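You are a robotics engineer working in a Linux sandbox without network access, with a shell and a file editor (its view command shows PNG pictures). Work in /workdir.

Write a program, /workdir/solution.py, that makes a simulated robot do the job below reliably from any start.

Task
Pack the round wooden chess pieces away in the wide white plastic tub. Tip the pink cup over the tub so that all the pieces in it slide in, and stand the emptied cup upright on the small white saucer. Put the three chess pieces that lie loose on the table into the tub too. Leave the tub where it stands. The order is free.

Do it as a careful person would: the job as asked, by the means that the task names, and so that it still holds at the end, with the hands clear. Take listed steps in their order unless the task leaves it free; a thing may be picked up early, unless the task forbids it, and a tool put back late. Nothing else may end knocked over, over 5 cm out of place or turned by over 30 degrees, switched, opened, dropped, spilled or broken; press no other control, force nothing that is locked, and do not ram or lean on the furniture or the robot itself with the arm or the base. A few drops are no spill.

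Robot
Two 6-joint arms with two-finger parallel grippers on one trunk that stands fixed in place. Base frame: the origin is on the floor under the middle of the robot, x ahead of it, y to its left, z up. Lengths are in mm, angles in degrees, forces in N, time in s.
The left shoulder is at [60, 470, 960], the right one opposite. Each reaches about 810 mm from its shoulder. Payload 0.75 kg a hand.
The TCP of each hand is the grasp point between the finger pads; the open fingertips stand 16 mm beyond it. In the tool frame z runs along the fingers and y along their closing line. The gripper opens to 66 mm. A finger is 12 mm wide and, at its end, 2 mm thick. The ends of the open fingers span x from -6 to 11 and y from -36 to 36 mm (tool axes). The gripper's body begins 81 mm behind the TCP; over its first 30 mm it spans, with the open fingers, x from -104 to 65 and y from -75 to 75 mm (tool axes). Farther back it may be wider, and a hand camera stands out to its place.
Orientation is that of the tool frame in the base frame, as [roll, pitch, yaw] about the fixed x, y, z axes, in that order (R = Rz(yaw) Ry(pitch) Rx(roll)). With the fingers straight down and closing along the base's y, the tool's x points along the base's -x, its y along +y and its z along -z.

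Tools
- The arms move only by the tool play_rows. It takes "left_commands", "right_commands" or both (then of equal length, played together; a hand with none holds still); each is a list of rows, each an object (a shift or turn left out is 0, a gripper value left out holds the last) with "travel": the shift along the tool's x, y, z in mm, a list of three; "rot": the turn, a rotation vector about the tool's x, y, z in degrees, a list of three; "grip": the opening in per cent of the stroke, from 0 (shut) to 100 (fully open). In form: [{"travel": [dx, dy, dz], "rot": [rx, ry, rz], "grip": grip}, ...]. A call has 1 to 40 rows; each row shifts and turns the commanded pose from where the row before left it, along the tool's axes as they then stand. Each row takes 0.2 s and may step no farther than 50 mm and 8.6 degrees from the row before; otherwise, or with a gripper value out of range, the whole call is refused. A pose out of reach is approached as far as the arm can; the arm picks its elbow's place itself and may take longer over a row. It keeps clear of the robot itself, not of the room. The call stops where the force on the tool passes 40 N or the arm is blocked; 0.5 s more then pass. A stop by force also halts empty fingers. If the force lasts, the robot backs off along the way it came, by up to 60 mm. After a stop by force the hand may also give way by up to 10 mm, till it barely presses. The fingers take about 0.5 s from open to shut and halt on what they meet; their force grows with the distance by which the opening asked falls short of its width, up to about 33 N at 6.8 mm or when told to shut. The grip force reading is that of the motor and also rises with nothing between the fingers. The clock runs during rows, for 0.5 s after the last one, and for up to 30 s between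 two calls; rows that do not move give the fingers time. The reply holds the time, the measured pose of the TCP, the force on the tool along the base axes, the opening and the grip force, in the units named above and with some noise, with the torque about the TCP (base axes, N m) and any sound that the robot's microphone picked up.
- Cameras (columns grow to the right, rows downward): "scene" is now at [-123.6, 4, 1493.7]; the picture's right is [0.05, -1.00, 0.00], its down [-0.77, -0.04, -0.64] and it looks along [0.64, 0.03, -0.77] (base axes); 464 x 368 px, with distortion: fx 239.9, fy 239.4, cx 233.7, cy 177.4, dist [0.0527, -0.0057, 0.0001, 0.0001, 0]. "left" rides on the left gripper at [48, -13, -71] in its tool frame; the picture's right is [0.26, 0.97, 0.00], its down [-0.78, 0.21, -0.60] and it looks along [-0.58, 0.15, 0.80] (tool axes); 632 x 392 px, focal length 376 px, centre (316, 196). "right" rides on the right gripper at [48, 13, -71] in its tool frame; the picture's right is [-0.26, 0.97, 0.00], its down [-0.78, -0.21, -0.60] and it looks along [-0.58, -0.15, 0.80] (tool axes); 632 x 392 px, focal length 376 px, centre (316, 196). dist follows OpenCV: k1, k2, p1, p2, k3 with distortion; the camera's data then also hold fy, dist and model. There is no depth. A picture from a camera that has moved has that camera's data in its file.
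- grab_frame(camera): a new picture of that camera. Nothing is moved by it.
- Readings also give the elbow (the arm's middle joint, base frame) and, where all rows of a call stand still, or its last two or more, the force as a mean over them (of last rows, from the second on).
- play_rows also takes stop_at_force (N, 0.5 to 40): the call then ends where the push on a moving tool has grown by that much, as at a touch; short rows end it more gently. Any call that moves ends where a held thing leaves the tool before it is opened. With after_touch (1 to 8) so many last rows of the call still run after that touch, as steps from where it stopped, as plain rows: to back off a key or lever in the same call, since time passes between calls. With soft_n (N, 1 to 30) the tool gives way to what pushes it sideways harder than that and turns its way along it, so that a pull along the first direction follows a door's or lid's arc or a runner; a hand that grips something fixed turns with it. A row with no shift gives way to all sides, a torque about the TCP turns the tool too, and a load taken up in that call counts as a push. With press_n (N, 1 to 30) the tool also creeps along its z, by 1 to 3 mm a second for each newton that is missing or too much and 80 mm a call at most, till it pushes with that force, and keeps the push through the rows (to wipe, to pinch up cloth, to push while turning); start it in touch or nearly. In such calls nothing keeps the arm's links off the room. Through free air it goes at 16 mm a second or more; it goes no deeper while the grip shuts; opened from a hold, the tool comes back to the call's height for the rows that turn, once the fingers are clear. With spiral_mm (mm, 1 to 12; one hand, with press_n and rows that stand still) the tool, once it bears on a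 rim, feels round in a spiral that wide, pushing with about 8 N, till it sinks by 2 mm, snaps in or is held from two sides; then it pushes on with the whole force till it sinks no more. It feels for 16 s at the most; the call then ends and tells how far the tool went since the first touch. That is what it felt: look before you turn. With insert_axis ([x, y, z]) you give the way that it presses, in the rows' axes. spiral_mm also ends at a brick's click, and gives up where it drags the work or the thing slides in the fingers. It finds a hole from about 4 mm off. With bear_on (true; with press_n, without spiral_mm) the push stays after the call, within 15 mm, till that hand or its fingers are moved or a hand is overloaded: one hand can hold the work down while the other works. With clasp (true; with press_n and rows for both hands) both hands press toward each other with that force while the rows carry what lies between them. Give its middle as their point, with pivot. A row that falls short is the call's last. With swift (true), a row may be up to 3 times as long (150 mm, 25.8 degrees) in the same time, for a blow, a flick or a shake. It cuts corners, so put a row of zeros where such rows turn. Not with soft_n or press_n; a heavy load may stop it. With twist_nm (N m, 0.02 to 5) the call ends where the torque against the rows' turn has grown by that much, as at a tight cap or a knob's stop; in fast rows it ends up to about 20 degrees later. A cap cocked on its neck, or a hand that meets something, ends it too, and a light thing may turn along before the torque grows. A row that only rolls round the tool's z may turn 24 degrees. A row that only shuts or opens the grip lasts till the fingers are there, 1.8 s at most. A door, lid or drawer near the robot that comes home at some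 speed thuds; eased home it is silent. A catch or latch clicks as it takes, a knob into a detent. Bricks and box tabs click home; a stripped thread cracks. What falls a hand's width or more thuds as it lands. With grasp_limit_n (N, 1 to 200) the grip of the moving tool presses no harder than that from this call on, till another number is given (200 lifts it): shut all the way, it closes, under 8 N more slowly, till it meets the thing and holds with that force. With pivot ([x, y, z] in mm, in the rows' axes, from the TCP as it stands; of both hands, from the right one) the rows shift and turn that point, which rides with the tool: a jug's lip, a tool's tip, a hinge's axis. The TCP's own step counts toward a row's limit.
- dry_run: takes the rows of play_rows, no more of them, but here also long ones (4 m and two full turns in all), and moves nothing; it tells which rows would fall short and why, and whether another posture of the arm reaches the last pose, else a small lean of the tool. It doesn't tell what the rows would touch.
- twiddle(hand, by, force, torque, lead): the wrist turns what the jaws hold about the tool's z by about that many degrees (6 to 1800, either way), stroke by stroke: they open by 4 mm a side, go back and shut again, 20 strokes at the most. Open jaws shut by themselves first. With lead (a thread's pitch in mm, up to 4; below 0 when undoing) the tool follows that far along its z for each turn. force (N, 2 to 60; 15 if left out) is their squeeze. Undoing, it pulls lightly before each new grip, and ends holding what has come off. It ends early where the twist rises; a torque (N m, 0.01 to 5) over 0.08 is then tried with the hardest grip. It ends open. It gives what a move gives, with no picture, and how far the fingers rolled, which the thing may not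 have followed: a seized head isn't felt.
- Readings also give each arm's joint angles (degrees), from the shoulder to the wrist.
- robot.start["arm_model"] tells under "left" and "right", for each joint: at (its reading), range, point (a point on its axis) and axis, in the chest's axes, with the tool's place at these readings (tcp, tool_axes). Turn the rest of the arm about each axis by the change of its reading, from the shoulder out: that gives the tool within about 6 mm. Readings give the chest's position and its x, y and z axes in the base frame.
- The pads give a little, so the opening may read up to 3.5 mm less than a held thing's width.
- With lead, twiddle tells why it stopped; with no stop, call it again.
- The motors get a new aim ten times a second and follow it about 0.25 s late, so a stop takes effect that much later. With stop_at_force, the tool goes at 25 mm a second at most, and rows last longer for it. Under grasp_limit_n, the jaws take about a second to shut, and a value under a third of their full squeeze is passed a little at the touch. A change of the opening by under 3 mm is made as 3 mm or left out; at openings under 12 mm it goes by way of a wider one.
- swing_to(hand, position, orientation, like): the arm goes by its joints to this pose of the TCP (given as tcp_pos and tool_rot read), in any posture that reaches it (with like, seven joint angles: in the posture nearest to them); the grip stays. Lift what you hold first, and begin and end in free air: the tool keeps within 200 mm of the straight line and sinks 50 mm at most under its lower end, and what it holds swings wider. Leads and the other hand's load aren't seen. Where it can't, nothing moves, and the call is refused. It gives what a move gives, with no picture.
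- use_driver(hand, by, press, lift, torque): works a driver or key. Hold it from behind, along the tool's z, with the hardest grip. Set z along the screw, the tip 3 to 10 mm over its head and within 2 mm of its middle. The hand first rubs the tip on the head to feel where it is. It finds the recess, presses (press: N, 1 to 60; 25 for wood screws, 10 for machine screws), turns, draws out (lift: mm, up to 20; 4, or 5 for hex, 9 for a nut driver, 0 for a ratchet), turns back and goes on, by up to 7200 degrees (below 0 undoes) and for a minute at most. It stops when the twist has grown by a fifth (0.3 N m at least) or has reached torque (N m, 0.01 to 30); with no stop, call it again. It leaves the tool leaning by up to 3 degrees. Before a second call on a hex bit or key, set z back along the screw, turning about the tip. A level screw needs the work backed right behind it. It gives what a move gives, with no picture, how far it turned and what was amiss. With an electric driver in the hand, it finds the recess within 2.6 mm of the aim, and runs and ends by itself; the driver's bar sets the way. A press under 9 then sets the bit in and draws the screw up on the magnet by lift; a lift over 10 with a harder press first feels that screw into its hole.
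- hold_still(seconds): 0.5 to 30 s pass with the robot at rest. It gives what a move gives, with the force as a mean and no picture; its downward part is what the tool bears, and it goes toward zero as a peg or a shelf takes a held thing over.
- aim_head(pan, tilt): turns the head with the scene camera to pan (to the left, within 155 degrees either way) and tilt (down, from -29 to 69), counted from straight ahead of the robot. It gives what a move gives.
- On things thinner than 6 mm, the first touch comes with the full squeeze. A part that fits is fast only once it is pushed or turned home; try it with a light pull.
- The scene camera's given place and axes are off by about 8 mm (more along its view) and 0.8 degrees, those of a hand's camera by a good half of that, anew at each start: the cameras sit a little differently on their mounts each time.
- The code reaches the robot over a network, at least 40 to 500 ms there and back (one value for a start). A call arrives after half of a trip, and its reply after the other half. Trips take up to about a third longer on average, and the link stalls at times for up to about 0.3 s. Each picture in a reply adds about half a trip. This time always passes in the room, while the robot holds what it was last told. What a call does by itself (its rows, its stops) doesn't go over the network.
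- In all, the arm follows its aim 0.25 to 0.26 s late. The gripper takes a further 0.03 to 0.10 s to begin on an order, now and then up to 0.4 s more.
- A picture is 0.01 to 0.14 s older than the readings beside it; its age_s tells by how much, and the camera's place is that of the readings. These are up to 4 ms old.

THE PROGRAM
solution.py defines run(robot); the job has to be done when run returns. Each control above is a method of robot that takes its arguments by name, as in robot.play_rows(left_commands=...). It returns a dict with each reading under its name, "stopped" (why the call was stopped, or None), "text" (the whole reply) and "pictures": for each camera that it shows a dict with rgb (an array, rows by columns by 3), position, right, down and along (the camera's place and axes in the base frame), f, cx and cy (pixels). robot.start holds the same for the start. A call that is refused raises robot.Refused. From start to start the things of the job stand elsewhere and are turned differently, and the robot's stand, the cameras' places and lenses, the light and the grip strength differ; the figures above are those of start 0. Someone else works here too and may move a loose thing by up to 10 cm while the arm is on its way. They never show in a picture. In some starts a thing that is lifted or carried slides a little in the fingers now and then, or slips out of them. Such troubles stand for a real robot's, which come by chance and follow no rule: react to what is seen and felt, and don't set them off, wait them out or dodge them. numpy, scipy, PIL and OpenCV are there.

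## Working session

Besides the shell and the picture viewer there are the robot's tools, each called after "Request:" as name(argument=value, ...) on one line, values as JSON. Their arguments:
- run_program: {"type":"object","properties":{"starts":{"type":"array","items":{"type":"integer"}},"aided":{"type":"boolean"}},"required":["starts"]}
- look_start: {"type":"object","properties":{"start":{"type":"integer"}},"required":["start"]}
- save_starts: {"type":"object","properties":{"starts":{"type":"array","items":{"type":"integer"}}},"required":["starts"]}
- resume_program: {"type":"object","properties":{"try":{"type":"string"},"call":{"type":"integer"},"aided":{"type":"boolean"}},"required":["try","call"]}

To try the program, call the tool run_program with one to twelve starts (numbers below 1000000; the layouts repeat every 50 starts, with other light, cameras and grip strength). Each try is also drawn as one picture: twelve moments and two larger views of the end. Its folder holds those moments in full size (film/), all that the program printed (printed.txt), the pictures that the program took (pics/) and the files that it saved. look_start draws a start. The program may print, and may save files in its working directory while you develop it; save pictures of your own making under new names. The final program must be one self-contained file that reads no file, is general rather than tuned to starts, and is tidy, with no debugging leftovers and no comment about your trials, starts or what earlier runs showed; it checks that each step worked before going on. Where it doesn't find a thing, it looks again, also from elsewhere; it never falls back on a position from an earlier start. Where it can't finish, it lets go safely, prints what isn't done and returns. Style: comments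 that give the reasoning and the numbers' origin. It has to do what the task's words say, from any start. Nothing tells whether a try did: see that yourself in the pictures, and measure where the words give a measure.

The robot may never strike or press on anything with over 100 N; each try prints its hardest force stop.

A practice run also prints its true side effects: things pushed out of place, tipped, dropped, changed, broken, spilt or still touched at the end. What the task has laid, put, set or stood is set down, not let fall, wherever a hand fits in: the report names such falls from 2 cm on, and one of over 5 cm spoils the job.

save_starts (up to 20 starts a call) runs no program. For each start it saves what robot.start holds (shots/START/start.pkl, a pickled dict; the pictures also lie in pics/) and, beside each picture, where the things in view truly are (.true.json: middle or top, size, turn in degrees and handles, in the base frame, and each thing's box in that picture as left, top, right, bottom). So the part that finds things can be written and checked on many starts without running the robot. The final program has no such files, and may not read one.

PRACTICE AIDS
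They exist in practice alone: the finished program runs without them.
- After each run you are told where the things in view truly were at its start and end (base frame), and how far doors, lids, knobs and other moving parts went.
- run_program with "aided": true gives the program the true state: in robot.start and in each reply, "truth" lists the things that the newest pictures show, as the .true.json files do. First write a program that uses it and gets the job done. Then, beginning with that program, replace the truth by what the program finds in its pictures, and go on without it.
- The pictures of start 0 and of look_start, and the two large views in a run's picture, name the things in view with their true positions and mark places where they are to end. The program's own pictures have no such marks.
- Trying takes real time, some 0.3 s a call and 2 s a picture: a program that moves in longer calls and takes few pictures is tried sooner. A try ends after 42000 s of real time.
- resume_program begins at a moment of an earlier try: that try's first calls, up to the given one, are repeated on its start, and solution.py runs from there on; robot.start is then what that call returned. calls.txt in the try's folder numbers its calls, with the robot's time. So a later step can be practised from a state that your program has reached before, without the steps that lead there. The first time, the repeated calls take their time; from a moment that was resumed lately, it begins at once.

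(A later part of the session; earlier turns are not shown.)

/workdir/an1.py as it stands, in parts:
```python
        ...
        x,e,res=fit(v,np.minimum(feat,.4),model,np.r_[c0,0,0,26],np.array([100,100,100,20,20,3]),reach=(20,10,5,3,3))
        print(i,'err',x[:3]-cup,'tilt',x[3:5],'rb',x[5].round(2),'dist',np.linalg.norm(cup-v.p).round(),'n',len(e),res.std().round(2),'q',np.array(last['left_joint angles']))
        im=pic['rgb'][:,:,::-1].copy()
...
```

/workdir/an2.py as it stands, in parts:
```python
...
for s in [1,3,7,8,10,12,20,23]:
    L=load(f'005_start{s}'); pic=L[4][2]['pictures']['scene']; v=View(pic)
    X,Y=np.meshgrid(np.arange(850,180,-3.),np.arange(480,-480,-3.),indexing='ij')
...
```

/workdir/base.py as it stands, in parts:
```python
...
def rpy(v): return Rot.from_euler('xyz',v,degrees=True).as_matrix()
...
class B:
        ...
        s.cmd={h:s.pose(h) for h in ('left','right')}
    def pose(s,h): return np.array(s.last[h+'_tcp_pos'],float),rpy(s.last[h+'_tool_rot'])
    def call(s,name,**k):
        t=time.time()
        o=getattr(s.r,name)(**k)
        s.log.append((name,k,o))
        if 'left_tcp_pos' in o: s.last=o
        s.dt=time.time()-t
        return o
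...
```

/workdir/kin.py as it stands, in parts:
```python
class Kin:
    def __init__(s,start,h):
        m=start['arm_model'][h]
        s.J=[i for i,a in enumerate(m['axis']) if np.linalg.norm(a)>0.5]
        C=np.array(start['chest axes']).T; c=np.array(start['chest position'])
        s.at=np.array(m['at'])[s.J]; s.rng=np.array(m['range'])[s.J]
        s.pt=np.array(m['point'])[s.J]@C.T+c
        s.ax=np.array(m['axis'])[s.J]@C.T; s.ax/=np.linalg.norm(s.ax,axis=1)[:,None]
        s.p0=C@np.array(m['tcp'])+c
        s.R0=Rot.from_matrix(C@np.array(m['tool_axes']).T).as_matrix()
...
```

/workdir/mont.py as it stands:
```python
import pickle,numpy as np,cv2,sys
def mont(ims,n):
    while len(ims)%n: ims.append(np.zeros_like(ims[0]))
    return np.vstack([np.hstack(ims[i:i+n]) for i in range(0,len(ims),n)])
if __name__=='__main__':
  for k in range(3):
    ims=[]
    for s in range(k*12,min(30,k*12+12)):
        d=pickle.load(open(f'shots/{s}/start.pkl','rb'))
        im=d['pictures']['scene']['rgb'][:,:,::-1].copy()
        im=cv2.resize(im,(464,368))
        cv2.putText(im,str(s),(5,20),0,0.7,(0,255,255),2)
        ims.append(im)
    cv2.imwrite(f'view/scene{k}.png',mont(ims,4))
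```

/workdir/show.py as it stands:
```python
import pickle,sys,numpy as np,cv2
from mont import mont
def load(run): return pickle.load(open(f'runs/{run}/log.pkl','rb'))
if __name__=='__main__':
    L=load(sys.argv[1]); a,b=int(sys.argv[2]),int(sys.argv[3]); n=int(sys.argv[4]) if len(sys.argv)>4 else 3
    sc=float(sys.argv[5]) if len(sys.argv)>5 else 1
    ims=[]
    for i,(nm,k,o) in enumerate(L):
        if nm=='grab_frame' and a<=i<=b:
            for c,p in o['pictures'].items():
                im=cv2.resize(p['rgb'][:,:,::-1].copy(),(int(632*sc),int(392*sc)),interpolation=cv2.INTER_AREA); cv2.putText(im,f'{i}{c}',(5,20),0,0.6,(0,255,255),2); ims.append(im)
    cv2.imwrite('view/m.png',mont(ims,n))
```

View /workdir/view/m.png

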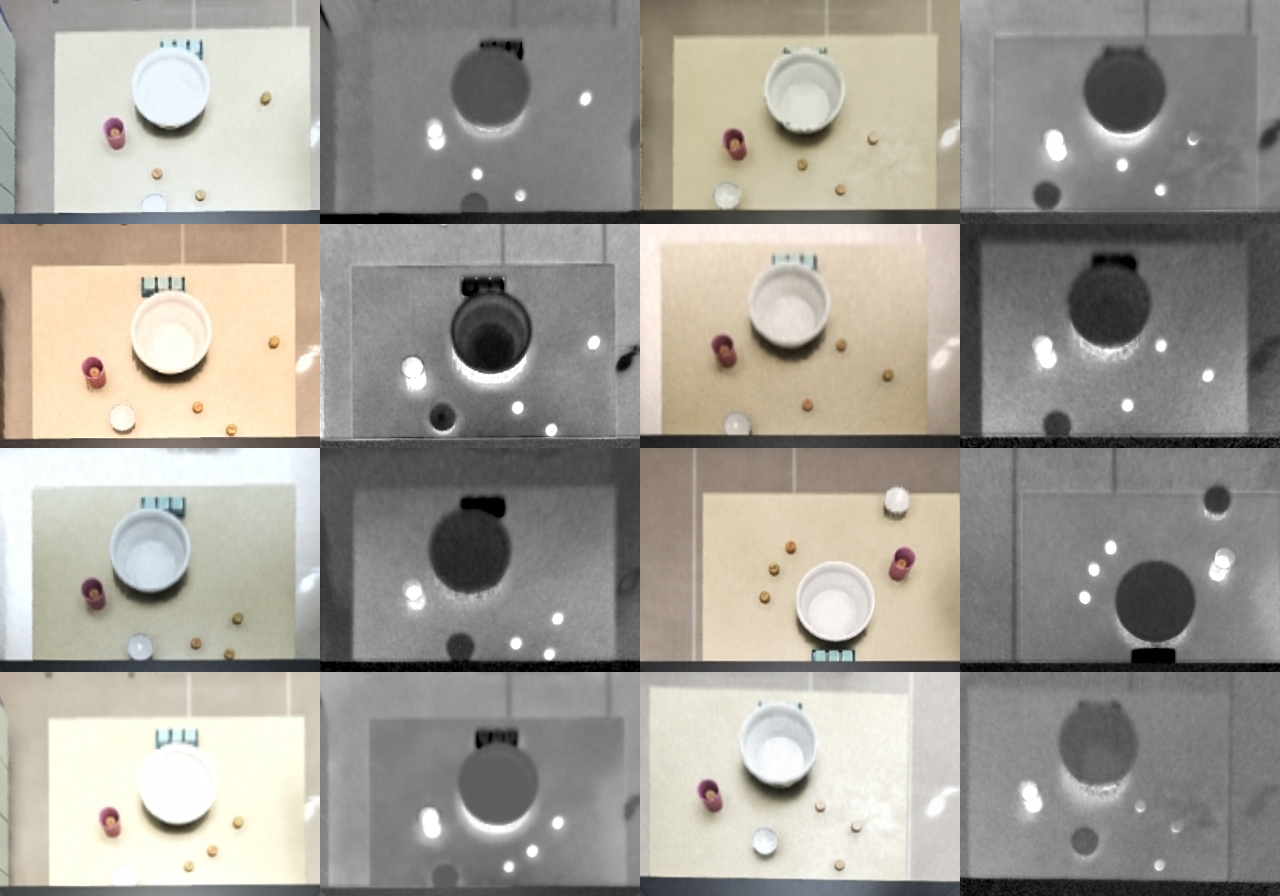

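```bash
cd /workdir; cat > vis1.py <<'E'
from collections import namedtuple
UP=np.array([0,0,1.])
def unit(v): return v/np.linalg.norm(v,axis=-1,keepdims=True)
def rv(v): return cv2.Rodrigues(np.radians(np.array(v,float)))[0]
TURN=np.linspace(0,2*np.pi,48,endpoint=False)
CIRCLE=np.c_[np.cos(TURN),np.sin(TURN),0*TURN]
class Shape:
    def __init__(s,name,rings,tint,step,contrast):
        s.name=name; s.rings=rings; s.tint=np.array(tint,np.float32); s.step=step; s.contrast=contrast
        s.radius,s.height=max(rings)
        s.points=np.concatenate([r*CIRCLE+(z-s.height)*UP for r,z in rings])
CUP=Shape('cup',[(27.5,0),(31.8,50)],[1,-1.5,.5],5,.15)
PIECE=Shape('piece',[(13.3,0),(15,3),(15.6,7),(15,11),(13.3,14)],[.75,0,-1],2.5,.10)
TUB=Shape('tub',[(106,55),(106.1,59)],[-1,0,1.1],7,.035)
SAUCER=Shape('saucer',[(39.7,21)],[-1,0,1.1],3.5,.035)
FINGER=np.array([[7.4,0,16.4],[-2.6,0,16],[7.4,1.5,16],[22,0,-50],[22,24,-50],[-19,0,-50],[-19,24,-50.]])
def sample(img,px):
    px=np.ascontiguousarray(px,np.float32)
    return cv2.remap(img,px,None,cv2.INTER_LINEAR,borderMode=cv2.BORDER_CONSTANT,borderValue=(np.nan,)*4)
LOG=np.log(np.arange(256,dtype=np.float32)+12)
class View:
    def __init__(s,pic,p=None,R=None):
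        s.rgb=pic['rgb']; s.log=LOG[s.rgb]
        s.R=Rot.from_matrix(np.array([pic['right'],pic['down'],pic['along']]).T).as_matrix() if R is None else R
        s.p=np.array(pic['position'],float) if p is None else p
        s.f=np.array([pic['f'],pic.get('fy',pic['f'])]); s.c=np.array([pic['cx'],pic['cy']])-.5
        s.k=pic.get('dist',np.zeros(5))
        s.hidden=np.zeros(s.rgb.shape[:2],np.uint8); s.cache={}
    def project(s,P):
        q=(P-s.p)@s.R; u=q[...,:2]/np.maximum(q[...,2:],1e-3)
        if s.k[0]:
            r2=np.minimum((u*u).sum(-1,keepdims=True),4); u=u*(1+s.k[0]*r2+s.k[1]*r2*r2)
        return u*s.f+s.c
    def ray(s,px):
        d=(np.array(px,float)-s.c)/s.f; u=d
        for _ in range(4):
            r2=(u*u).sum(-1,keepdims=True); u=d/(1+s.k[0]*r2+s.k[1]*r2*r2)
        return unit(np.concatenate([u,np.ones_like(u[...,:1])],-1)@s.R.T)
    def hide(s,P,grow=4):
        hull=cv2.convexHull(np.clip(s.project(P),-5000,5000).astype(np.int32))
        cv2.fillConvexPoly(s.hidden,hull,1); cv2.polylines(s.hidden,[hull],True,1,2*grow+1); s.cache={}
    def tint(s,shape):
        if shape not in s.cache:
            t=s.log@shape.tint; t[s.hidden>0]=np.nan; s.cache[shape]=t
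        return s.cache[shape]
    def propose(s,shape,centre,span,most=6):
        st=shape.step; r=shape.radius; gap=4+.11*r+(4 if r<35 else 0)
        m=int((r+gap)/st)+2; n=(np.ones(2)*span/st).astype(int)
        X,Y=np.meshgrid(*[centre[i]+st*np.arange(-n[i]-m,n[i]+m+1) for i in (0,1)],indexing='ij')
        G=np.dstack([X,Y,np.full_like(X,centre[2])])
        F=cv2.blur(sample(s.tint(shape),s.project(G)),(2,2))
        def at(d): i,j=np.round(d[:2]/st).astype(int)+m; return F[i:i+2*n[0]+1,j:j+2*n[1]+1]
        D=np.array([np.clip((at(d*(r-gap))-at(d*(r+gap)))/shape.contrast,-1,2.5) for d in CIRCLE[::3]])
        D=np.minimum(D,1)*.9+D*.04
        seen=np.isfinite(D).sum(0)
        sc=cv2.blur((np.nansum(D,0)/(.8*np.maximum(seen,8)+3.2)).astype(np.float32),(3,3))
        k=int(r/st)*2+1; I,J=np.nonzero((sc==cv2.dilate(sc,np.ones((k,k))))&(sc>.45))
        o=np.argsort(-sc[I,J])[:most]
        return [(G[I[a]+m,J[a]+m],sc[I[a],J[a]]) for a in o]
    def fit(s,shape,guess,lean=0.01,R=np.eye(3),loose=.06):
        F=s.tint(shape); c=np.array(guess,float); w=np.zeros(3)
        dist=np.linalg.norm(c-s.p); ray=(c-s.p)/dist; size=shape.radius*s.f[0]/dist
        prior=np.zeros((5,5)); prior[:3,:3]=np.eye(3)/60**2+np.outer(ray,ray)/(loose*dist)**2; prior[3,3]=prior[4,4]=1/np.radians(lean)**2
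        N=int(np.clip(3*size,24,90))
        for reach in np.maximum(2,np.array([1,.6,.3,.12,0,0])*(size*(5+.14*shape.radius)/shape.radius)):
            P=shape.points@(rv(np.degrees(w))@R).T+c; u=s.project(P)
            idx=cv2.convexHull(u.astype(np.float32),returnPoints=False).ravel()
            if len(idx)<3: return None
            nxt=np.roll(idx,-1); d=u[nxt]-u[idx]; L=np.linalg.norm(d,axis=1); cs=np.cumsum(L)-L
            t=np.linspace(0,L.sum(),N,endpoint=False); j=np.searchsorted(cs,t,'right')-1
            P=P[idx[j]]+(P[nxt[j]]-P[idx[j]])*((t-cs[j])/L[j])[:,None]; u=s.project(P)
            nr=d[j,::-1]*[1,-1]/L[j,None]
            k=np.arange(-int(2*reach)-4,int(2*reach)+5)*.5
            f=sample(F,u[:,None]+k[None,:,None]*nr[:,None])
            drop=f[:,:-6]-f[:,6:]; k=k[3:-3]
            seen=np.isfinite(drop[:,len(k)//2-3:len(k)//2+4]).all(1)
            drop=cv2.GaussianBlur(np.nan_to_num(drop),(7,1),1.2)
            b=(np.sqrt(np.maximum(drop,0))*(1-.3*(k/k[-1])**2)).argmax(1); I=np.arange(N)
            ok=seen&(drop[I,b]>.35*shape.contrast)&(b>0)&(b<len(k)-1)
            if ok.sum()<8: return None
            b=np.clip(b,1,len(k)-2); l,m,r=drop[I,b-1],drop[I,b],drop[I,b+1]
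            e=k[b]+.5*np.clip(.5*(l-r)/np.minimum(l-2*m+r,-1e-6),-1,1)
            g=np.stack([((s.project(P+a)-u)*nr).sum(1) for a in np.eye(3)*.1],1)*10
            J=np.c_[g,np.cross(P-c,g)[:,:2]]; x=np.zeros(5); off=np.r_[c-guess,w[:2]]
            for scale in (reach,reach/2,reach/3,reach/3):
                wt=ok/(1+((e-J@x)/scale)**2); H=J.T@(J*wt[:,None])*(12/N)/.5**2
                x=np.linalg.solve(H+prior,J.T@(wt*e)*(12/N)/.5**2-prior@off)
            c=c+x[:3]; w[:2]+=x[3:]
        good=ok&(np.abs(e-J@x)<.8+.012*size)
        return dict(pos=c,lean=np.degrees(w),seen=seen.mean(),good=good.sum()/max(seen.sum(),1),cov=np.linalg.inv(H+prior)[:3,:3],edge=(u+e[:,None]*nr)[ok],drop=np.median(drop[I,b][seen]),size=size)
def mount_fit(pics,p,R):
    v=View(pics[0])
    g=np.max([q['rgb'].max(2) for q in pics],0); dark=(g<80).astype(np.float32)
    obs=[];P=[]
    for sg in (-1,1):
        T=np.array([[16.3,46.,-20],[7.4,33.4,16.4],[-2.6,33.05,16.],[-8,33.05,-20]])*[1,sg,1]@R.T+p
        u=v.project(T); o=u[1].round().astype(int)
        tm=cv2.fillPoly(np.zeros((80,100),np.uint8),[np.round((u-o+[50,15])*16).astype(np.int32)],1,shift=4).astype(np.float32)
        x0,y0=o[0]-50-60,max(0,o[1]-15-60)
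        sc=cv2.matchTemplate(dark[y0:y0+200,x0:x0+220],tm,cv2.TM_SQDIFF); y,x=np.unravel_index(sc.argmin(),sc.shape)
        obs.append(u[1]+[x0+x+50,y0+y+15]-o); P.append(T[1])
    P=np.array(P)
    from scipy.optimize import least_squares
    r=least_squares(lambda m:(v.project(P-m)-obs).ravel(),np.zeros(3))
    return R.T@(v.p+r.x-p),R.T@v.R,r.fun
E
cat > an3.py <<'E'
exec(open('base.py').read()); exec(open('kin.py').read()); exec(open('vis1.py').read())
from show import load,mont
import sys
np.set_printoptions(suppress=True,precision=1,linewidth=160)
def truth(L):
    T={}
    for e in L:
        for t in e[2].get('truth',[]): T[t['name']]=np.array(t['centre'])
    out=[]
    for n,c in T.items():
        sh=CUP if 'cup' in n else TUB if 'basin' in n else SAUCER if 'dish' in n else PIECE if ('black' in n or 'horse' in n) else None
        if sh: out.append((n,sh,np.r_[c[:2],730+sh.height]))
    return out
OBS={}; ims=[]; tt=0;nf=0
for s in [1,3,7,8,10,12,20,23]:
    L=load(f'005_start{s}'); T=truth(L)
    for h in ('left','right'):
        last=L[0][2]; items=[]
        for i,(n,k,o) in enumerate(L):
            if 'left_tcp_pos' in o: last=o
            if h in o.get('pictures',{}): items.append((i,o['pictures'][h],np.array(last[h+'_tcp_pos']),rpy(last[h+'_tool_rot']),last))
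        cp,cR,res=mount_fit([a[1] for a in items],*items[0][2:4]); print(s,h,cp,res)
        obs=[]
        for i,pic,p,R,last in items:
            v=View(pic); Rt=v.R@cR.T; pt=v.p-Rt@items[0][3].T@(np.array(items[0][1]['position'])-items[0][2]); v.p=pt+Rt@cp
            for sg in (-1,1): v.hide((FINGER+[0,33,0])*[1,sg,1]@Rt.T+pt)
            im=pic['rgb'][:,:,::-1].copy(); im[v.hidden>0,0]=120
            for n,sh,c in T:
                t0=time.time()
                pr=v.propose(sh,c,55,1)
                if not pr: continue
                f=v.fit(sh,pr[0][0],lean=3); tt+=time.time()-t0; nf+=1
                if not f: continue
                ok=f['good']>.6 and f['seen']>.55
                for a in f['edge']: cv2.circle(im,tuple(a.round().astype(int)),1,(0,255,0) if ok else (0,0,255),-1)
                cv2.putText(im,'%.2f %.2f %.2f'%(pr[0][1],f['seen'],f['good']),tuple(v.project(f['pos']).astype(int)),0,.45,(255,0,0),1)
                if ok: obs.append(dict(i=i,name=n,shape=sh.name,true=c,tool=(pt,Rt),q=np.array(last[h+'_joint angles']),cam=(v.p,v.R),**f))
            if i%6==0 and i: ims.append(im)
        OBS[s,h]=(L[0][2]|{'pictures':0},obs)
print(tt/nf,sum(len(o[1]) for o in OBS.values()))
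pickle.dump(OBS,open('obs.pkl','wb'))
cv2.imwrite('view/m.png',mont(ims[3::6][:12],3))
E
python3 an3.py
```

```text
1 left [ 45.2 -11.  -75.1] [-0.4  1.7  0.5 -1.9]
1 right [ 42.1  14.7 -73.4] [-0.3 -1.1  0.3  1. ]
3 left [ 43.5 -11.9 -62.8] [-0.1  0.4  0.1 -0.4]
3 right [ 43.8  10.  -69.9] [-0.3 -1.1  0.2  1. ]
7 left [ 46.  -17.  -69.2] [ 0.2 -1.  -0.3  1.1]
7 right [ 56.   16.1 -70.4] [ 2.2  9.7 -2.  -8.8]
8 left [ 51.9 -13.7 -67.8] [-0.3  1.3  0.4 -1.5]
8 right [ 43.   14.1 -70.1] [-0.6 -2.4  0.5  2.2]
10 left [ 56.  -15.8 -75.4] [ 0.  -0.1 -0.   0.1]
10 right [ 44.2  15.8 -76.8] [-0.  -0.2  0.   0.1]
12 left [ 46.9 -12.7 -76.8] [-0.3  1.1  0.3 -1.2]
12 right [ 52.8  13.8 -78.9] [-0.  -0.1  0.   0.1]
20 left [ 50.9 -10.3 -75.6] [-0.9  3.5  0.9 -3.9]
20 right [ 53.8  12.3 -76.2] [-0.2 -0.7  0.1  0.6]
23 left [ 48.6 -15.8 -76.9] [ 0.9 -3.5 -1.   3.9]
23 right [ 51.2  11.2 -73.7] [ 0.7  2.9 -0.6 -2.6]
0.0030615368988288283 207
```

View /workdir/view/m.png

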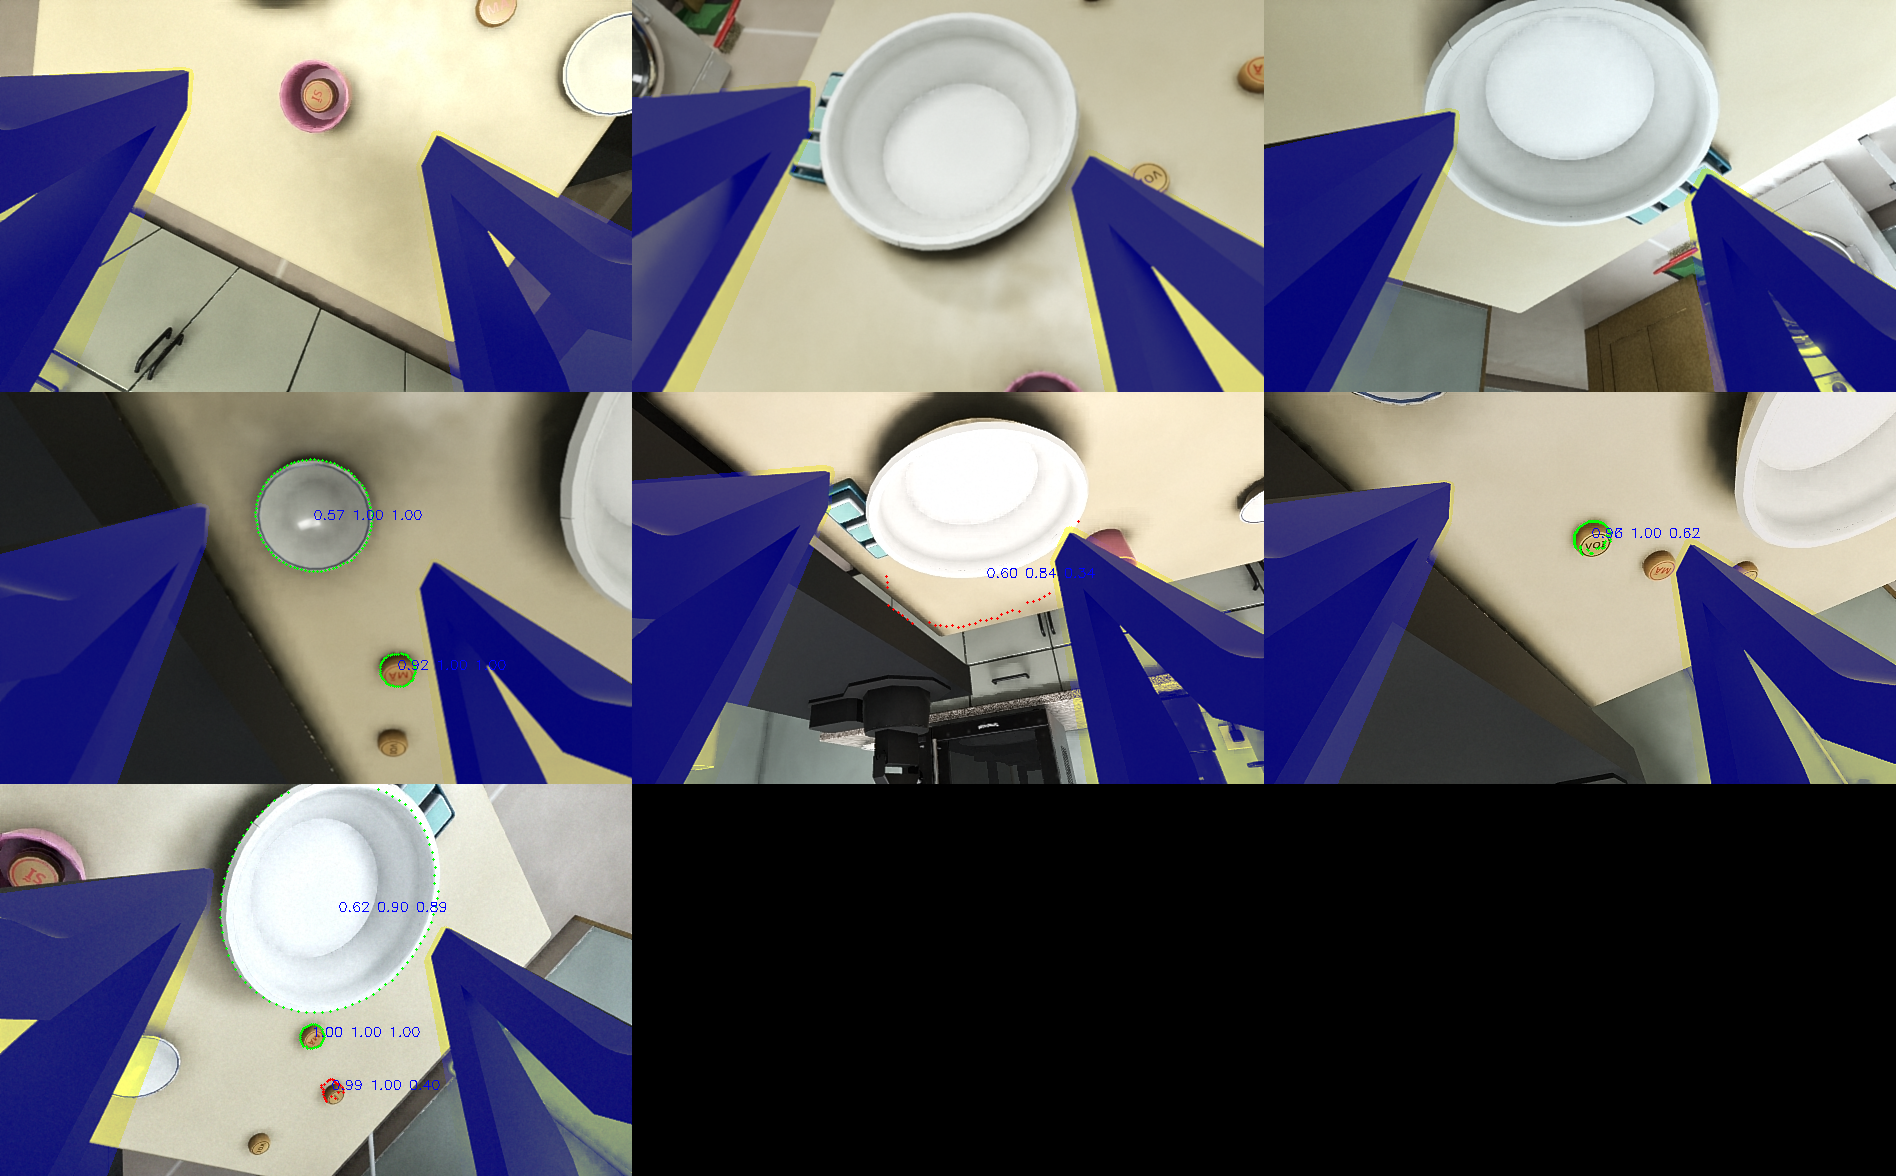

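```bash
cd /workdir && ls && wc -l *.py && cat base.py kin.py base2.py
```

```text
an1.py
an2.py
an3.py
base.py
base2.py
exp1.py
exp2.py
exp3.py
exp4.py
fing.pkl
fing.py
kin.py
mont.py
obs.pkl
pics
runs
shots
show.py
solution.py
start0
survey.py
view
vis0.py
vis1.py
   28 an1.py
   10 an2.py
   42 an3.py
   43 base.py
   38 base2.py
   28 exp1.py
   17 exp2.py
   30 exp3.py
    6 exp4.py
   50 fing.py
   30 kin.py
   14 mont.py
   12 show.py
    6 solution.py
   11 survey.py
   56 vis0.py
  105 vis1.py
  526 total
import numpy as np, pickle, time, cv2
from scipy.spatial.transform import Rotation as Rot
def rpy(v): return Rot.from_euler('xyz',v,degrees=True).as_matrix()
def rv(v): return Rot.from_rotvec(v,degrees=True).as_matrix()
def logR(R): return Rot.from_matrix(R).as_rotvec(degrees=True)
DOWN=np.diag([-1.,1,-1])
def aim(head,tilt,roll=0):
    return rv([0,0,head])@rv([0,-tilt,0])@DOWN@rv([0,0,roll])
class B:
    def __init__(s,robot):
        s.r=robot; s.last=robot.start; s.log=[('start',None,robot.start)]
        s.cmd={h:s.pose(h) for h in ('left','right')}
    def pose(s,h): return np.array(s.last[h+'_tcp_pos'],float),rpy(s.last[h+'_tool_rot'])
    def call(s,name,**k):
        t=time.time()
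        o=getattr(s.r,name)(**k)
        s.log.append((name,k,o))
        if 'left_tcp_pos' in o: s.last=o
        s.dt=time.time()-t
        return o
    def rows(s,h,p,R,grip=None,step=30,turn=6,hold=0,start=None):
        p0,R0=start or s.cmd[h]; p=np.array(p,float)
        w=logR(R0.T@R); n=int(max(1,np.ceil(np.linalg.norm(p-p0)/step),np.ceil(np.linalg.norm(w)/turn)))
        rows=[]
        for i in range(n):
            Ri=R0@rv(w*i/n)
            r={'travel':(Ri.T@(p-p0)/n).tolist(),'rot':(w/n).tolist()}
            if grip is not None: r['grip']=grip
            rows.append(r)
        return rows+[{'travel':[0,0,0]}]*hold
    def go(s,h,p,R,grip=None,step=30,turn=6,hold=0,**k):
        rows=s.rows(h,p,R,grip,step,turn,hold)
        for i in range(0,len(rows),40):
            o=s.call('play_rows',**{h+'_commands':rows[i:i+40]},**k)
        s.cmd[h]=(np.array(p,float),R)
        q,Q=s.pose(h)
        print(len(s.log)-1,h,'cmd',np.round(p,1),'err',np.round(q-p,1),'rot',np.round(logR(Q@R.T),1),'F',o[h+'_wrist_force'],'w',o[h+'_gripper_width'],o[h+'_finger_force'],o['stopped'],list(o.get('pictures',{})),'t',o['clock'],round(s.dt,1))
        return o
    def save(s): pickle.dump(s.log,open('log.pkl','wb'))
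    def thing(s,n):
        for e in s.log[::-1]:
            for t in e[2].get('truth',[]):
                if n in t['name']: return np.array(t['centre'])
class Kin:
    def __init__(s,start,h):
        m=start['arm_model'][h]
        s.J=[i for i,a in enumerate(m['axis']) if np.linalg.norm(a)>0.5]
        C=np.array(start['chest axes']).T; c=np.array(start['chest position'])
        s.at=np.array(m['at'])[s.J]; s.rng=np.array(m['range'])[s.J]
        s.pt=np.array(m['point'])[s.J]@C.T+c
        s.ax=np.array(m['axis'])[s.J]@C.T; s.ax/=np.linalg.norm(s.ax,axis=1)[:,None]
        s.p0=C@np.array(m['tcp'])+c
        s.R0=Rot.from_matrix(C@np.array(m['tool_axes']).T).as_matrix()
    def fk(s,q,jac=False):
        R=np.eye(3); t=np.zeros(3); A=[];P=[]
        for a,pt,d in zip(s.ax,s.pt,q-s.at):
            A.append(R@a); P.append(R@pt+t)
            Q=cv2.Rodrigues(a*np.radians(d))[0]
            t=t+R@(pt-Q@pt); R=R@Q
        p=R@s.p0+t
        if not jac: return p,R@s.R0
        A=np.array(A);P=np.array(P)
        return p,R@s.R0,np.vstack([np.cross(A,p-P).T*np.pi/180,A.T])
    def ik(s,p,R,q,it=40):
        q=np.array(q,float); W=np.array([1,1,1,3,3,3.])
        for _ in range(it):
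            a,A,J=s.fk(q,True)
            e=np.r_[p-a,logR(R@A.T)]*W
            if np.linalg.norm(e)<0.02: break
            J=J*W[:,None]
            d=np.linalg.solve(J.T@J+0.01*np.eye(6),J.T@e)
            q+=d*min(1,15/np.abs(d).max())
        return q,np.linalg.norm(e)
np.set_printoptions(suppress=True,precision=2,linewidth=170)
class B2(B):
    def __init__(s,robot):
        super().__init__(robot)
        s.K={h:Kin(robot.start,h) for h in s.cmd}
        s.qc={h:s.q(h) for h in s.cmd}
    def q(s,h):
        K=s.K[h]; return K.ik(*s.pose(h),np.array(s.last[h+'_joint angles'])[K.J])[0]
    def head(s,h,p):
        d=np.array(p)-s.K[h].pt[1]; return np.degrees(np.arctan2(d[1],d[0]))
    def jgo(s,h,p,R,grip=None,step=30,turn=7,hold=0,seed=None,**k):
        K=s.K[h]; q0=s.qc[h]
        if seed is None:
            seed=q0.copy(); seed[3]=0; seed[5]=q0[5]+q0[3]
        q,e=K.ik(np.array(p,float),R,seed,100)
        if e>0.5 or (q<K.rng[:,0]).any() or (q>K.rng[:,1]).any(): print('unreachable',p,q,e); return
        return s.qgo(h,q,grip,step,turn,hold,**k)
    def qgo(s,h,q,grip=None,step=30,turn=7,hold=0,**k):
        K=s.K[h]; q0=s.qc[h]; n=1
        while True:
            P=[K.fk(q0+(q-q0)*i/n) for i in range(n+1)]
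            rows=[{'travel':(a[1].T@(b[0]-a[0])).tolist(),'rot':logR(a[1].T@b[1]).tolist()} for a,b in zip(P,P[1:])]
            m=max(max(np.linalg.norm(r['travel'])/step,np.linalg.norm(r['rot'])/turn) for r in rows)
            if m<=1: break
            n=max(n+1,int(n*m))
        if grip is not None: rows[0]['grip']=grip
        rows+=[{'travel':[0,0,0]}]*hold
        for i in range(0,len(rows),40):
            o=s.call('play_rows',**{h+'_commands':rows[i:i+40]},**k)
        s.qc[h]=q; s.cmd[h]=p,R=K.fk(q); a,A=s.pose(h)
        print(len(s.log)-1,h,'cmd',p,'err',a-p,'dq',s.q(h)-q,'q',q.round(),'F',o[h+'_wrist_force'],'w',o[h+'_gripper_width'],o[h+'_finger_force'],o['stopped'],[x for x in o if 'reach' in x],'t',o['clock'])
        return o
    def at(s,h,p,tilt,roll=0,**k):
        K=s.K[h]; hd=s.head(h,p); sg=1 if h=='left' else -1
        seed=np.array([-sg*hd,10,100,0,70-tilt,-sg*roll])
        return s.jgo(h,p,aim(hd,tilt,roll),seed=seed,**k)
    def pic(s,c):
        o=s.call('grab_frame',camera=c); print('   pic',len(s.log)-1,c); return o['pictures'][c]
```

```bash
cd /workdir && cat vis1.py an3.py && cat exp3.py && cat show.py
```

```text
from collections import namedtuple
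UP=np.array([0,0,1.])
def unit(v): return v/np.linalg.norm(v,axis=-1,keepdims=True)
def rv(v): return cv2.Rodrigues(np.radians(np.array(v,float)))[0]
TURN=np.linspace(0,2*np.pi,48,endpoint=False)
CIRCLE=np.c_[np.cos(TURN),np.sin(TURN),0*TURN]
class Shape:
    def __init__(s,name,rings,tint,step,contrast):
        s.name=name; s.rings=rings; s.tint=np.array(tint,np.float32); s.step=step; s.contrast=contrast
        s.radius,s.height=max(rings)
        s.points=np.concatenate([r*CIRCLE+(z-s.height)*UP for r,z in rings])
CUP=Shape('cup',[(27.5,0),(31.8,50)],[1,-1.5,.5],5,.15)
PIECE=Shape('piece',[(13.3,0),(15,3),(15.6,7),(15,11),(13.3,14)],[.75,0,-1],2.5,.10)
TUB=Shape('tub',[(106,55),(106.1,59)],[-1,0,1.1],7,.035)
SAUCER=Shape('saucer',[(39.7,21)],[-1,0,1.1],3.5,.035)
FINGER=np.array([[7.4,0,16.4],[-2.6,0,16],[7.4,1.5,16],[22,0,-50],[22,24,-50],[-19,0,-50],[-19,24,-50.]])
def sample(img,px):
    px=np.ascontiguousarray(px,np.float32)
    return cv2.remap(img,px,None,cv2.INTER_LINEAR,borderMode=cv2.BORDER_CONSTANT,borderValue=(np.nan,)*4)
LOG=np.log(np.arange(256,dtype=np.float32)+12)
class View:
    def __init__(s,pic,p=None,R=None):
        s.rgb=pic['rgb']; s.log=LOG[s.rgb]
        s.R=Rot.from_matrix(np.array([pic['right'],pic['down'],pic['along']]).T).as_matrix() if R is None else R
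        s.p=np.array(pic['position'],float) if p is None else p
        s.f=np.array([pic['f'],pic.get('fy',pic['f'])]); s.c=np.array([pic['cx'],pic['cy']])-.5
        s.k=pic.get('dist',np.zeros(5))
        s.hidden=np.zeros(s.rgb.shape[:2],np.uint8); s.cache={}
    def project(s,P):
        q=(P-s.p)@s.R; u=q[...,:2]/np.maximum(q[...,2:],1e-3)
        if s.k[0]:
            r2=np.minimum((u*u).sum(-1,keepdims=True),4); u=u*(1+s.k[0]*r2+s.k[1]*r2*r2)
        return u*s.f+s.c
    def ray(s,px):
        d=(np.array(px,float)-s.c)/s.f; u=d
        for _ in range(4):
            r2=(u*u).sum(-1,keepdims=True); u=d/(1+s.k[0]*r2+s.k[1]*r2*r2)
        return unit(np.concatenate([u,np.ones_like(u[...,:1])],-1)@s.R.T)
    def hide(s,P,grow=4):
        hull=cv2.convexHull(np.clip(s.project(P),-5000,5000).astype(np.int32))
        cv2.fillConvexPoly(s.hidden,hull,1); cv2.polylines(s.hidden,[hull],True,1,2*grow+1); s.cache={}
    def tint(s,shape):
        if shape not in s.cache:
            t=s.log@shape.tint; t[s.hidden>0]=np.nan; s.cache[shape]=t
        return s.cache[shape]
    def propose(s,shape,centre,span,most=6):
        st=shape.step; r=shape.radius; gap=4+.11*r+(4 if r<35 else 0)
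        m=int((r+gap)/st)+2; n=(np.ones(2)*span/st).astype(int)
        X,Y=np.meshgrid(*[centre[i]+st*np.arange(-n[i]-m,n[i]+m+1) for i in (0,1)],indexing='ij')
        G=np.dstack([X,Y,np.full_like(X,centre[2])])
        F=cv2.blur(sample(s.tint(shape),s.project(G)),(2,2))
        def at(d): i,j=np.round(d[:2]/st).astype(int)+m; return F[i:i+2*n[0]+1,j:j+2*n[1]+1]
        D=np.array([np.clip((at(d*(r-gap))-at(d*(r+gap)))/shape.contrast,-1,2.5) for d in CIRCLE[::3]])
        D=np.minimum(D,1)*.9+D*.04
        seen=np.isfinite(D).sum(0)
        sc=cv2.blur((np.nansum(D,0)/(.8*np.maximum(seen,8)+3.2)).astype(np.float32),(3,3))
        k=int(r/st)*2+1; I,J=np.nonzero((sc==cv2.dilate(sc,np.ones((k,k))))&(sc>.45))
        o=np.argsort(-sc[I,J])[:most]
        return [(G[I[a]+m,J[a]+m],sc[I[a],J[a]]) for a in o]
    def fit(s,shape,guess,lean=0.01,R=np.eye(3),loose=.06):
        F=s.tint(shape); c=np.array(guess,float); w=np.zeros(3)
        dist=np.linalg.norm(c-s.p); ray=(c-s.p)/dist; size=shape.radius*s.f[0]/dist
        prior=np.zeros((5,5)); prior[:3,:3]=np.eye(3)/60**2+np.outer(ray,ray)/(loose*dist)**2; prior[3,3]=prior[4,4]=1/np.radians(lean)**2
        N=int(np.clip(3*size,24,90))
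        for reach in np.maximum(2,np.array([1,.6,.3,.12,0,0])*(size*(5+.14*shape.radius)/shape.radius)):
            P=shape.points@(rv(np.degrees(w))@R).T+c; u=s.project(P)
            idx=cv2.convexHull(u.astype(np.float32),returnPoints=False).ravel()
            if len(idx)<3: return None
            nxt=np.roll(idx,-1); d=u[nxt]-u[idx]; L=np.linalg.norm(d,axis=1); cs=np.cumsum(L)-L
            t=np.linspace(0,L.sum(),N,endpoint=False); j=np.searchsorted(cs,t,'right')-1
            P=P[idx[j]]+(P[nxt[j]]-P[idx[j]])*((t-cs[j])/L[j])[:,None]; u=s.project(P)
            nr=d[j,::-1]*[1,-1]/L[j,None]
            k=np.arange(-int(2*reach)-4,int(2*reach)+5)*.5
            f=sample(F,u[:,None]+k[None,:,None]*nr[:,None])
            drop=f[:,:-6]-f[:,6:]; k=k[3:-3]
            seen=np.isfinite(drop[:,len(k)//2-3:len(k)//2+4]).all(1)
            drop=cv2.GaussianBlur(np.nan_to_num(drop),(7,1),1.2)
            b=(np.sqrt(np.maximum(drop,0))*(1-.3*(k/k[-1])**2)).argmax(1); I=np.arange(N)
            ok=seen&(drop[I,b]>.35*shape.contrast)&(b>0)&(b<len(k)-1)
            if ok.sum()<8: return None
            b=np.clip(b,1,len(k)-2); l,m,r=drop[I,b-1],drop[I,b],drop[I,b+1]
            e=k[b]+.5*np.clip(.5*(l-r)/np.minimum(l-2*m+r,-1e-6),-1,1)
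            g=np.stack([((s.project(P+a)-u)*nr).sum(1) for a in np.eye(3)*.1],1)*10
            J=np.c_[g,np.cross(P-c,g)[:,:2]]; x=np.zeros(5); off=np.r_[c-guess,w[:2]]
            for scale in (reach,reach/2,reach/3,reach/3):
                wt=ok/(1+((e-J@x)/scale)**2); H=J.T@(J*wt[:,None])*(12/N)/.5**2
                x=np.linalg.solve(H+prior,J.T@(wt*e)*(12/N)/.5**2-prior@off)
            c=c+x[:3]; w[:2]+=x[3:]
        good=ok&(np.abs(e-J@x)<.8+.012*size)
        return dict(pos=c,lean=np.degrees(w),seen=seen.mean(),good=good.sum()/max(seen.sum(),1),cov=np.linalg.inv(H+prior)[:3,:3],edge=(u+e[:,None]*nr)[ok],drop=np.median(drop[I,b][seen]),size=size)
def mount_fit(pics,p,R):
    v=View(pics[0])
    g=np.max([q['rgb'].max(2) for q in pics],0); dark=(g<80).astype(np.float32)
    obs=[];P=[]
    for sg in (-1,1):
        T=np.array([[16.3,46.,-20],[7.4,33.4,16.4],[-2.6,33.05,16.],[-8,33.05,-20]])*[1,sg,1]@R.T+p
        u=v.project(T); o=u[1].round().astype(int)
        tm=cv2.fillPoly(np.zeros((80,100),np.uint8),[np.round((u-o+[50,15])*16).astype(np.int32)],1,shift=4).astype(np.float32)
        x0,y0=o[0]-50-60,max(0,o[1]-15-60)
        sc=cv2.matchTemplate(dark[y0:y0+200,x0:x0+220],tm,cv2.TM_SQDIFF); y,x=np.unravel_index(sc.argmin(),sc.shape)
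        obs.append(u[1]+[x0+x+50,y0+y+15]-o); P.append(T[1])
    P=np.array(P)
    from scipy.optimize import least_squares
    r=least_squares(lambda m:(v.project(P-m)-obs).ravel(),np.zeros(3))
    return R.T@(v.p+r.x-p),R.T@v.R,r.fun
exec(open('base.py').read()); exec(open('kin.py').read()); exec(open('vis1.py').read())
from show import load,mont
import sys
np.set_printoptions(suppress=True,precision=1,linewidth=160)
def truth(L):
    T={}
    for e in L:
        for t in e[2].get('truth',[]): T[t['name']]=np.array(t['centre'])
    out=[]
    for n,c in T.items():
        sh=CUP if 'cup' in n else TUB if 'basin' in n else SAUCER if 'dish' in n else PIECE if ('black' in n or 'horse' in n) else None
        if sh: out.append((n,sh,np.r_[c[:2],730+sh.height]))
    return out
OBS={}; ims=[]; tt=0;nf=0
for s in [1,3,7,8,10,12,20,23]:
    L=load(f'005_start{s}'); T=truth(L)
    for h in ('left','right'):
        last=L[0][2]; items=[]
        for i,(n,k,o) in enumerate(L):
            if 'left_tcp_pos' in o: last=o
            if h in o.get('pictures',{}): items.append((i,o['pictures'][h],np.array(last[h+'_tcp_pos']),rpy(last[h+'_tool_rot']),last))
        cp,cR,res=mount_fit([a[1] for a in items],*items[0][2:4]); print(s,h,cp,res)
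        obs=[]
        for i,pic,p,R,last in items:
            v=View(pic); Rt=v.R@cR.T; pt=v.p-Rt@items[0][3].T@(np.array(items[0][1]['position'])-items[0][2]); v.p=pt+Rt@cp
            for sg in (-1,1): v.hide((FINGER+[0,33,0])*[1,sg,1]@Rt.T+pt)
            im=pic['rgb'][:,:,::-1].copy(); im[v.hidden>0,0]=120
            for n,sh,c in T:
                t0=time.time()
                pr=v.propose(sh,c,55,1)
                if not pr: continue
                f=v.fit(sh,pr[0][0],lean=3); tt+=time.time()-t0; nf+=1
                if not f: continue
                ok=f['good']>.6 and f['seen']>.55
                for a in f['edge']: cv2.circle(im,tuple(a.round().astype(int)),1,(0,255,0) if ok else (0,0,255),-1)
                cv2.putText(im,'%.2f %.2f %.2f'%(pr[0][1],f['seen'],f['good']),tuple(v.project(f['pos']).astype(int)),0,.45,(255,0,0),1)
                if ok: obs.append(dict(i=i,name=n,shape=sh.name,true=c,tool=(pt,Rt),q=np.array(last[h+'_joint angles']),cam=(v.p,v.R),**f))
            if i%6==0 and i: ims.append(im)
        OBS[s,h]=(L[0][2]|{'pictures':0},obs)
print(tt/nf,sum(len(o[1]) for o in OBS.values()))
pickle.dump(OBS,open('obs.pkl','wb'))
cv2.imwrite('view/m.png',mont(ims[3::6][:12],3))
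def run(robot):
    b=B2(robot); rng=np.random.default_rng(int(abs(robot.start['left_tcp_pos'][0]*10+robot.start['right_tcp_pos'][1]*100)))
    try:
        b.call('aim_head',pan=0,tilt=52)
        park={}
        for h,sg in (('left',1),('right',-1)):
            b.at(h,[380,sg*400,1080],-10); park[h]=b.qc[h].copy()
        b.pic('scene')
        T={n:b.thing(n) for n in ['cup','dish','basin','black elephant','general','horse']}
        for h,sg in (('left',1),('right',-1)):
            K=b.K[h]; P=robot.start['pictures'][h]; R=rpy(robot.start[h+'_tool_rot'])
            cp=R.T@(P['position']-robot.start[h+'_tcp_pos']); mid=R.T@(P['along']-0.2*P['down']); mid/=np.linalg.norm(mid)
            n=0
            while n<14:
                tg=T[rng.choice(list(T),p=[.25,.2,.25,.1,.1,.1])]
                tilt=rng.uniform(-35,35) if n<8 else rng.uniform(20,75)
                roll=rng.uniform(-60,60) if n<8 else rng.choice([-1,1])*rng.uniform(0,165)
                R=aim(b.head(h,tg)+rng.uniform(-1,1)*(10 if n%2 else 50),tilt,roll)
                d=R@mid
                if d[2]>-.45: continue
                p=tg-d*rng.uniform(180,420)-R@cp
                if p[2]<900 or p[0]<260 or p[1]*sg<-150: continue
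                q,e=K.ik(p,R,np.array([-sg*b.head(h,p),10,100,0,70-tilt,-sg*roll]),100)
                if e>.5 or (q<K.rng[:,0]+8).any() or (q>K.rng[:,1]-8).any() or abs(q[3])>100 or abs(q[4])<8: continue
                if min(K.fk(b.qc[h]+(q-b.qc[h])*t)[0][2] for t in np.linspace(0,1,20))<895: continue
                o=b.qgo(h,q,step=45,turn=8.4,hold=1)
                if any('reach' in k for k in o) or o['stopped']: b.qc[h]=b.q(h)
                b.pic(h); n+=1
            b.qgo(h,park[h],step=45,turn=8.4)
    finally: b.save()
import pickle,sys,numpy as np,cv2
from mont import mont
def load(run): return pickle.load(open(f'runs/{run}/log.pkl','rb'))
if __name__=='__main__':
    L=load(sys.argv[1]); a,b=int(sys.argv[2]),int(sys.argv[3]); n=int(sys.argv[4]) if len(sys.argv)>4 else 3
    sc=float(sys.argv[5]) if len(sys.argv)>5 else 1
    ims=[]
    for i,(nm,k,o) in enumerate(L):
        if nm=='grab_frame' and a<=i<=b:
            for c,p in o['pictures'].items():
                im=cv2.resize(p['rgb'][:,:,::-1].copy(),(int(632*sc),int(392*sc)),interpolation=cv2.INTER_AREA); cv2.putText(im,f'{i}{c}',(5,20),0,0.6,(0,255,255),2); ims.append(im)
    cv2.imwrite('view/m.png',mont(ims,n))
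```

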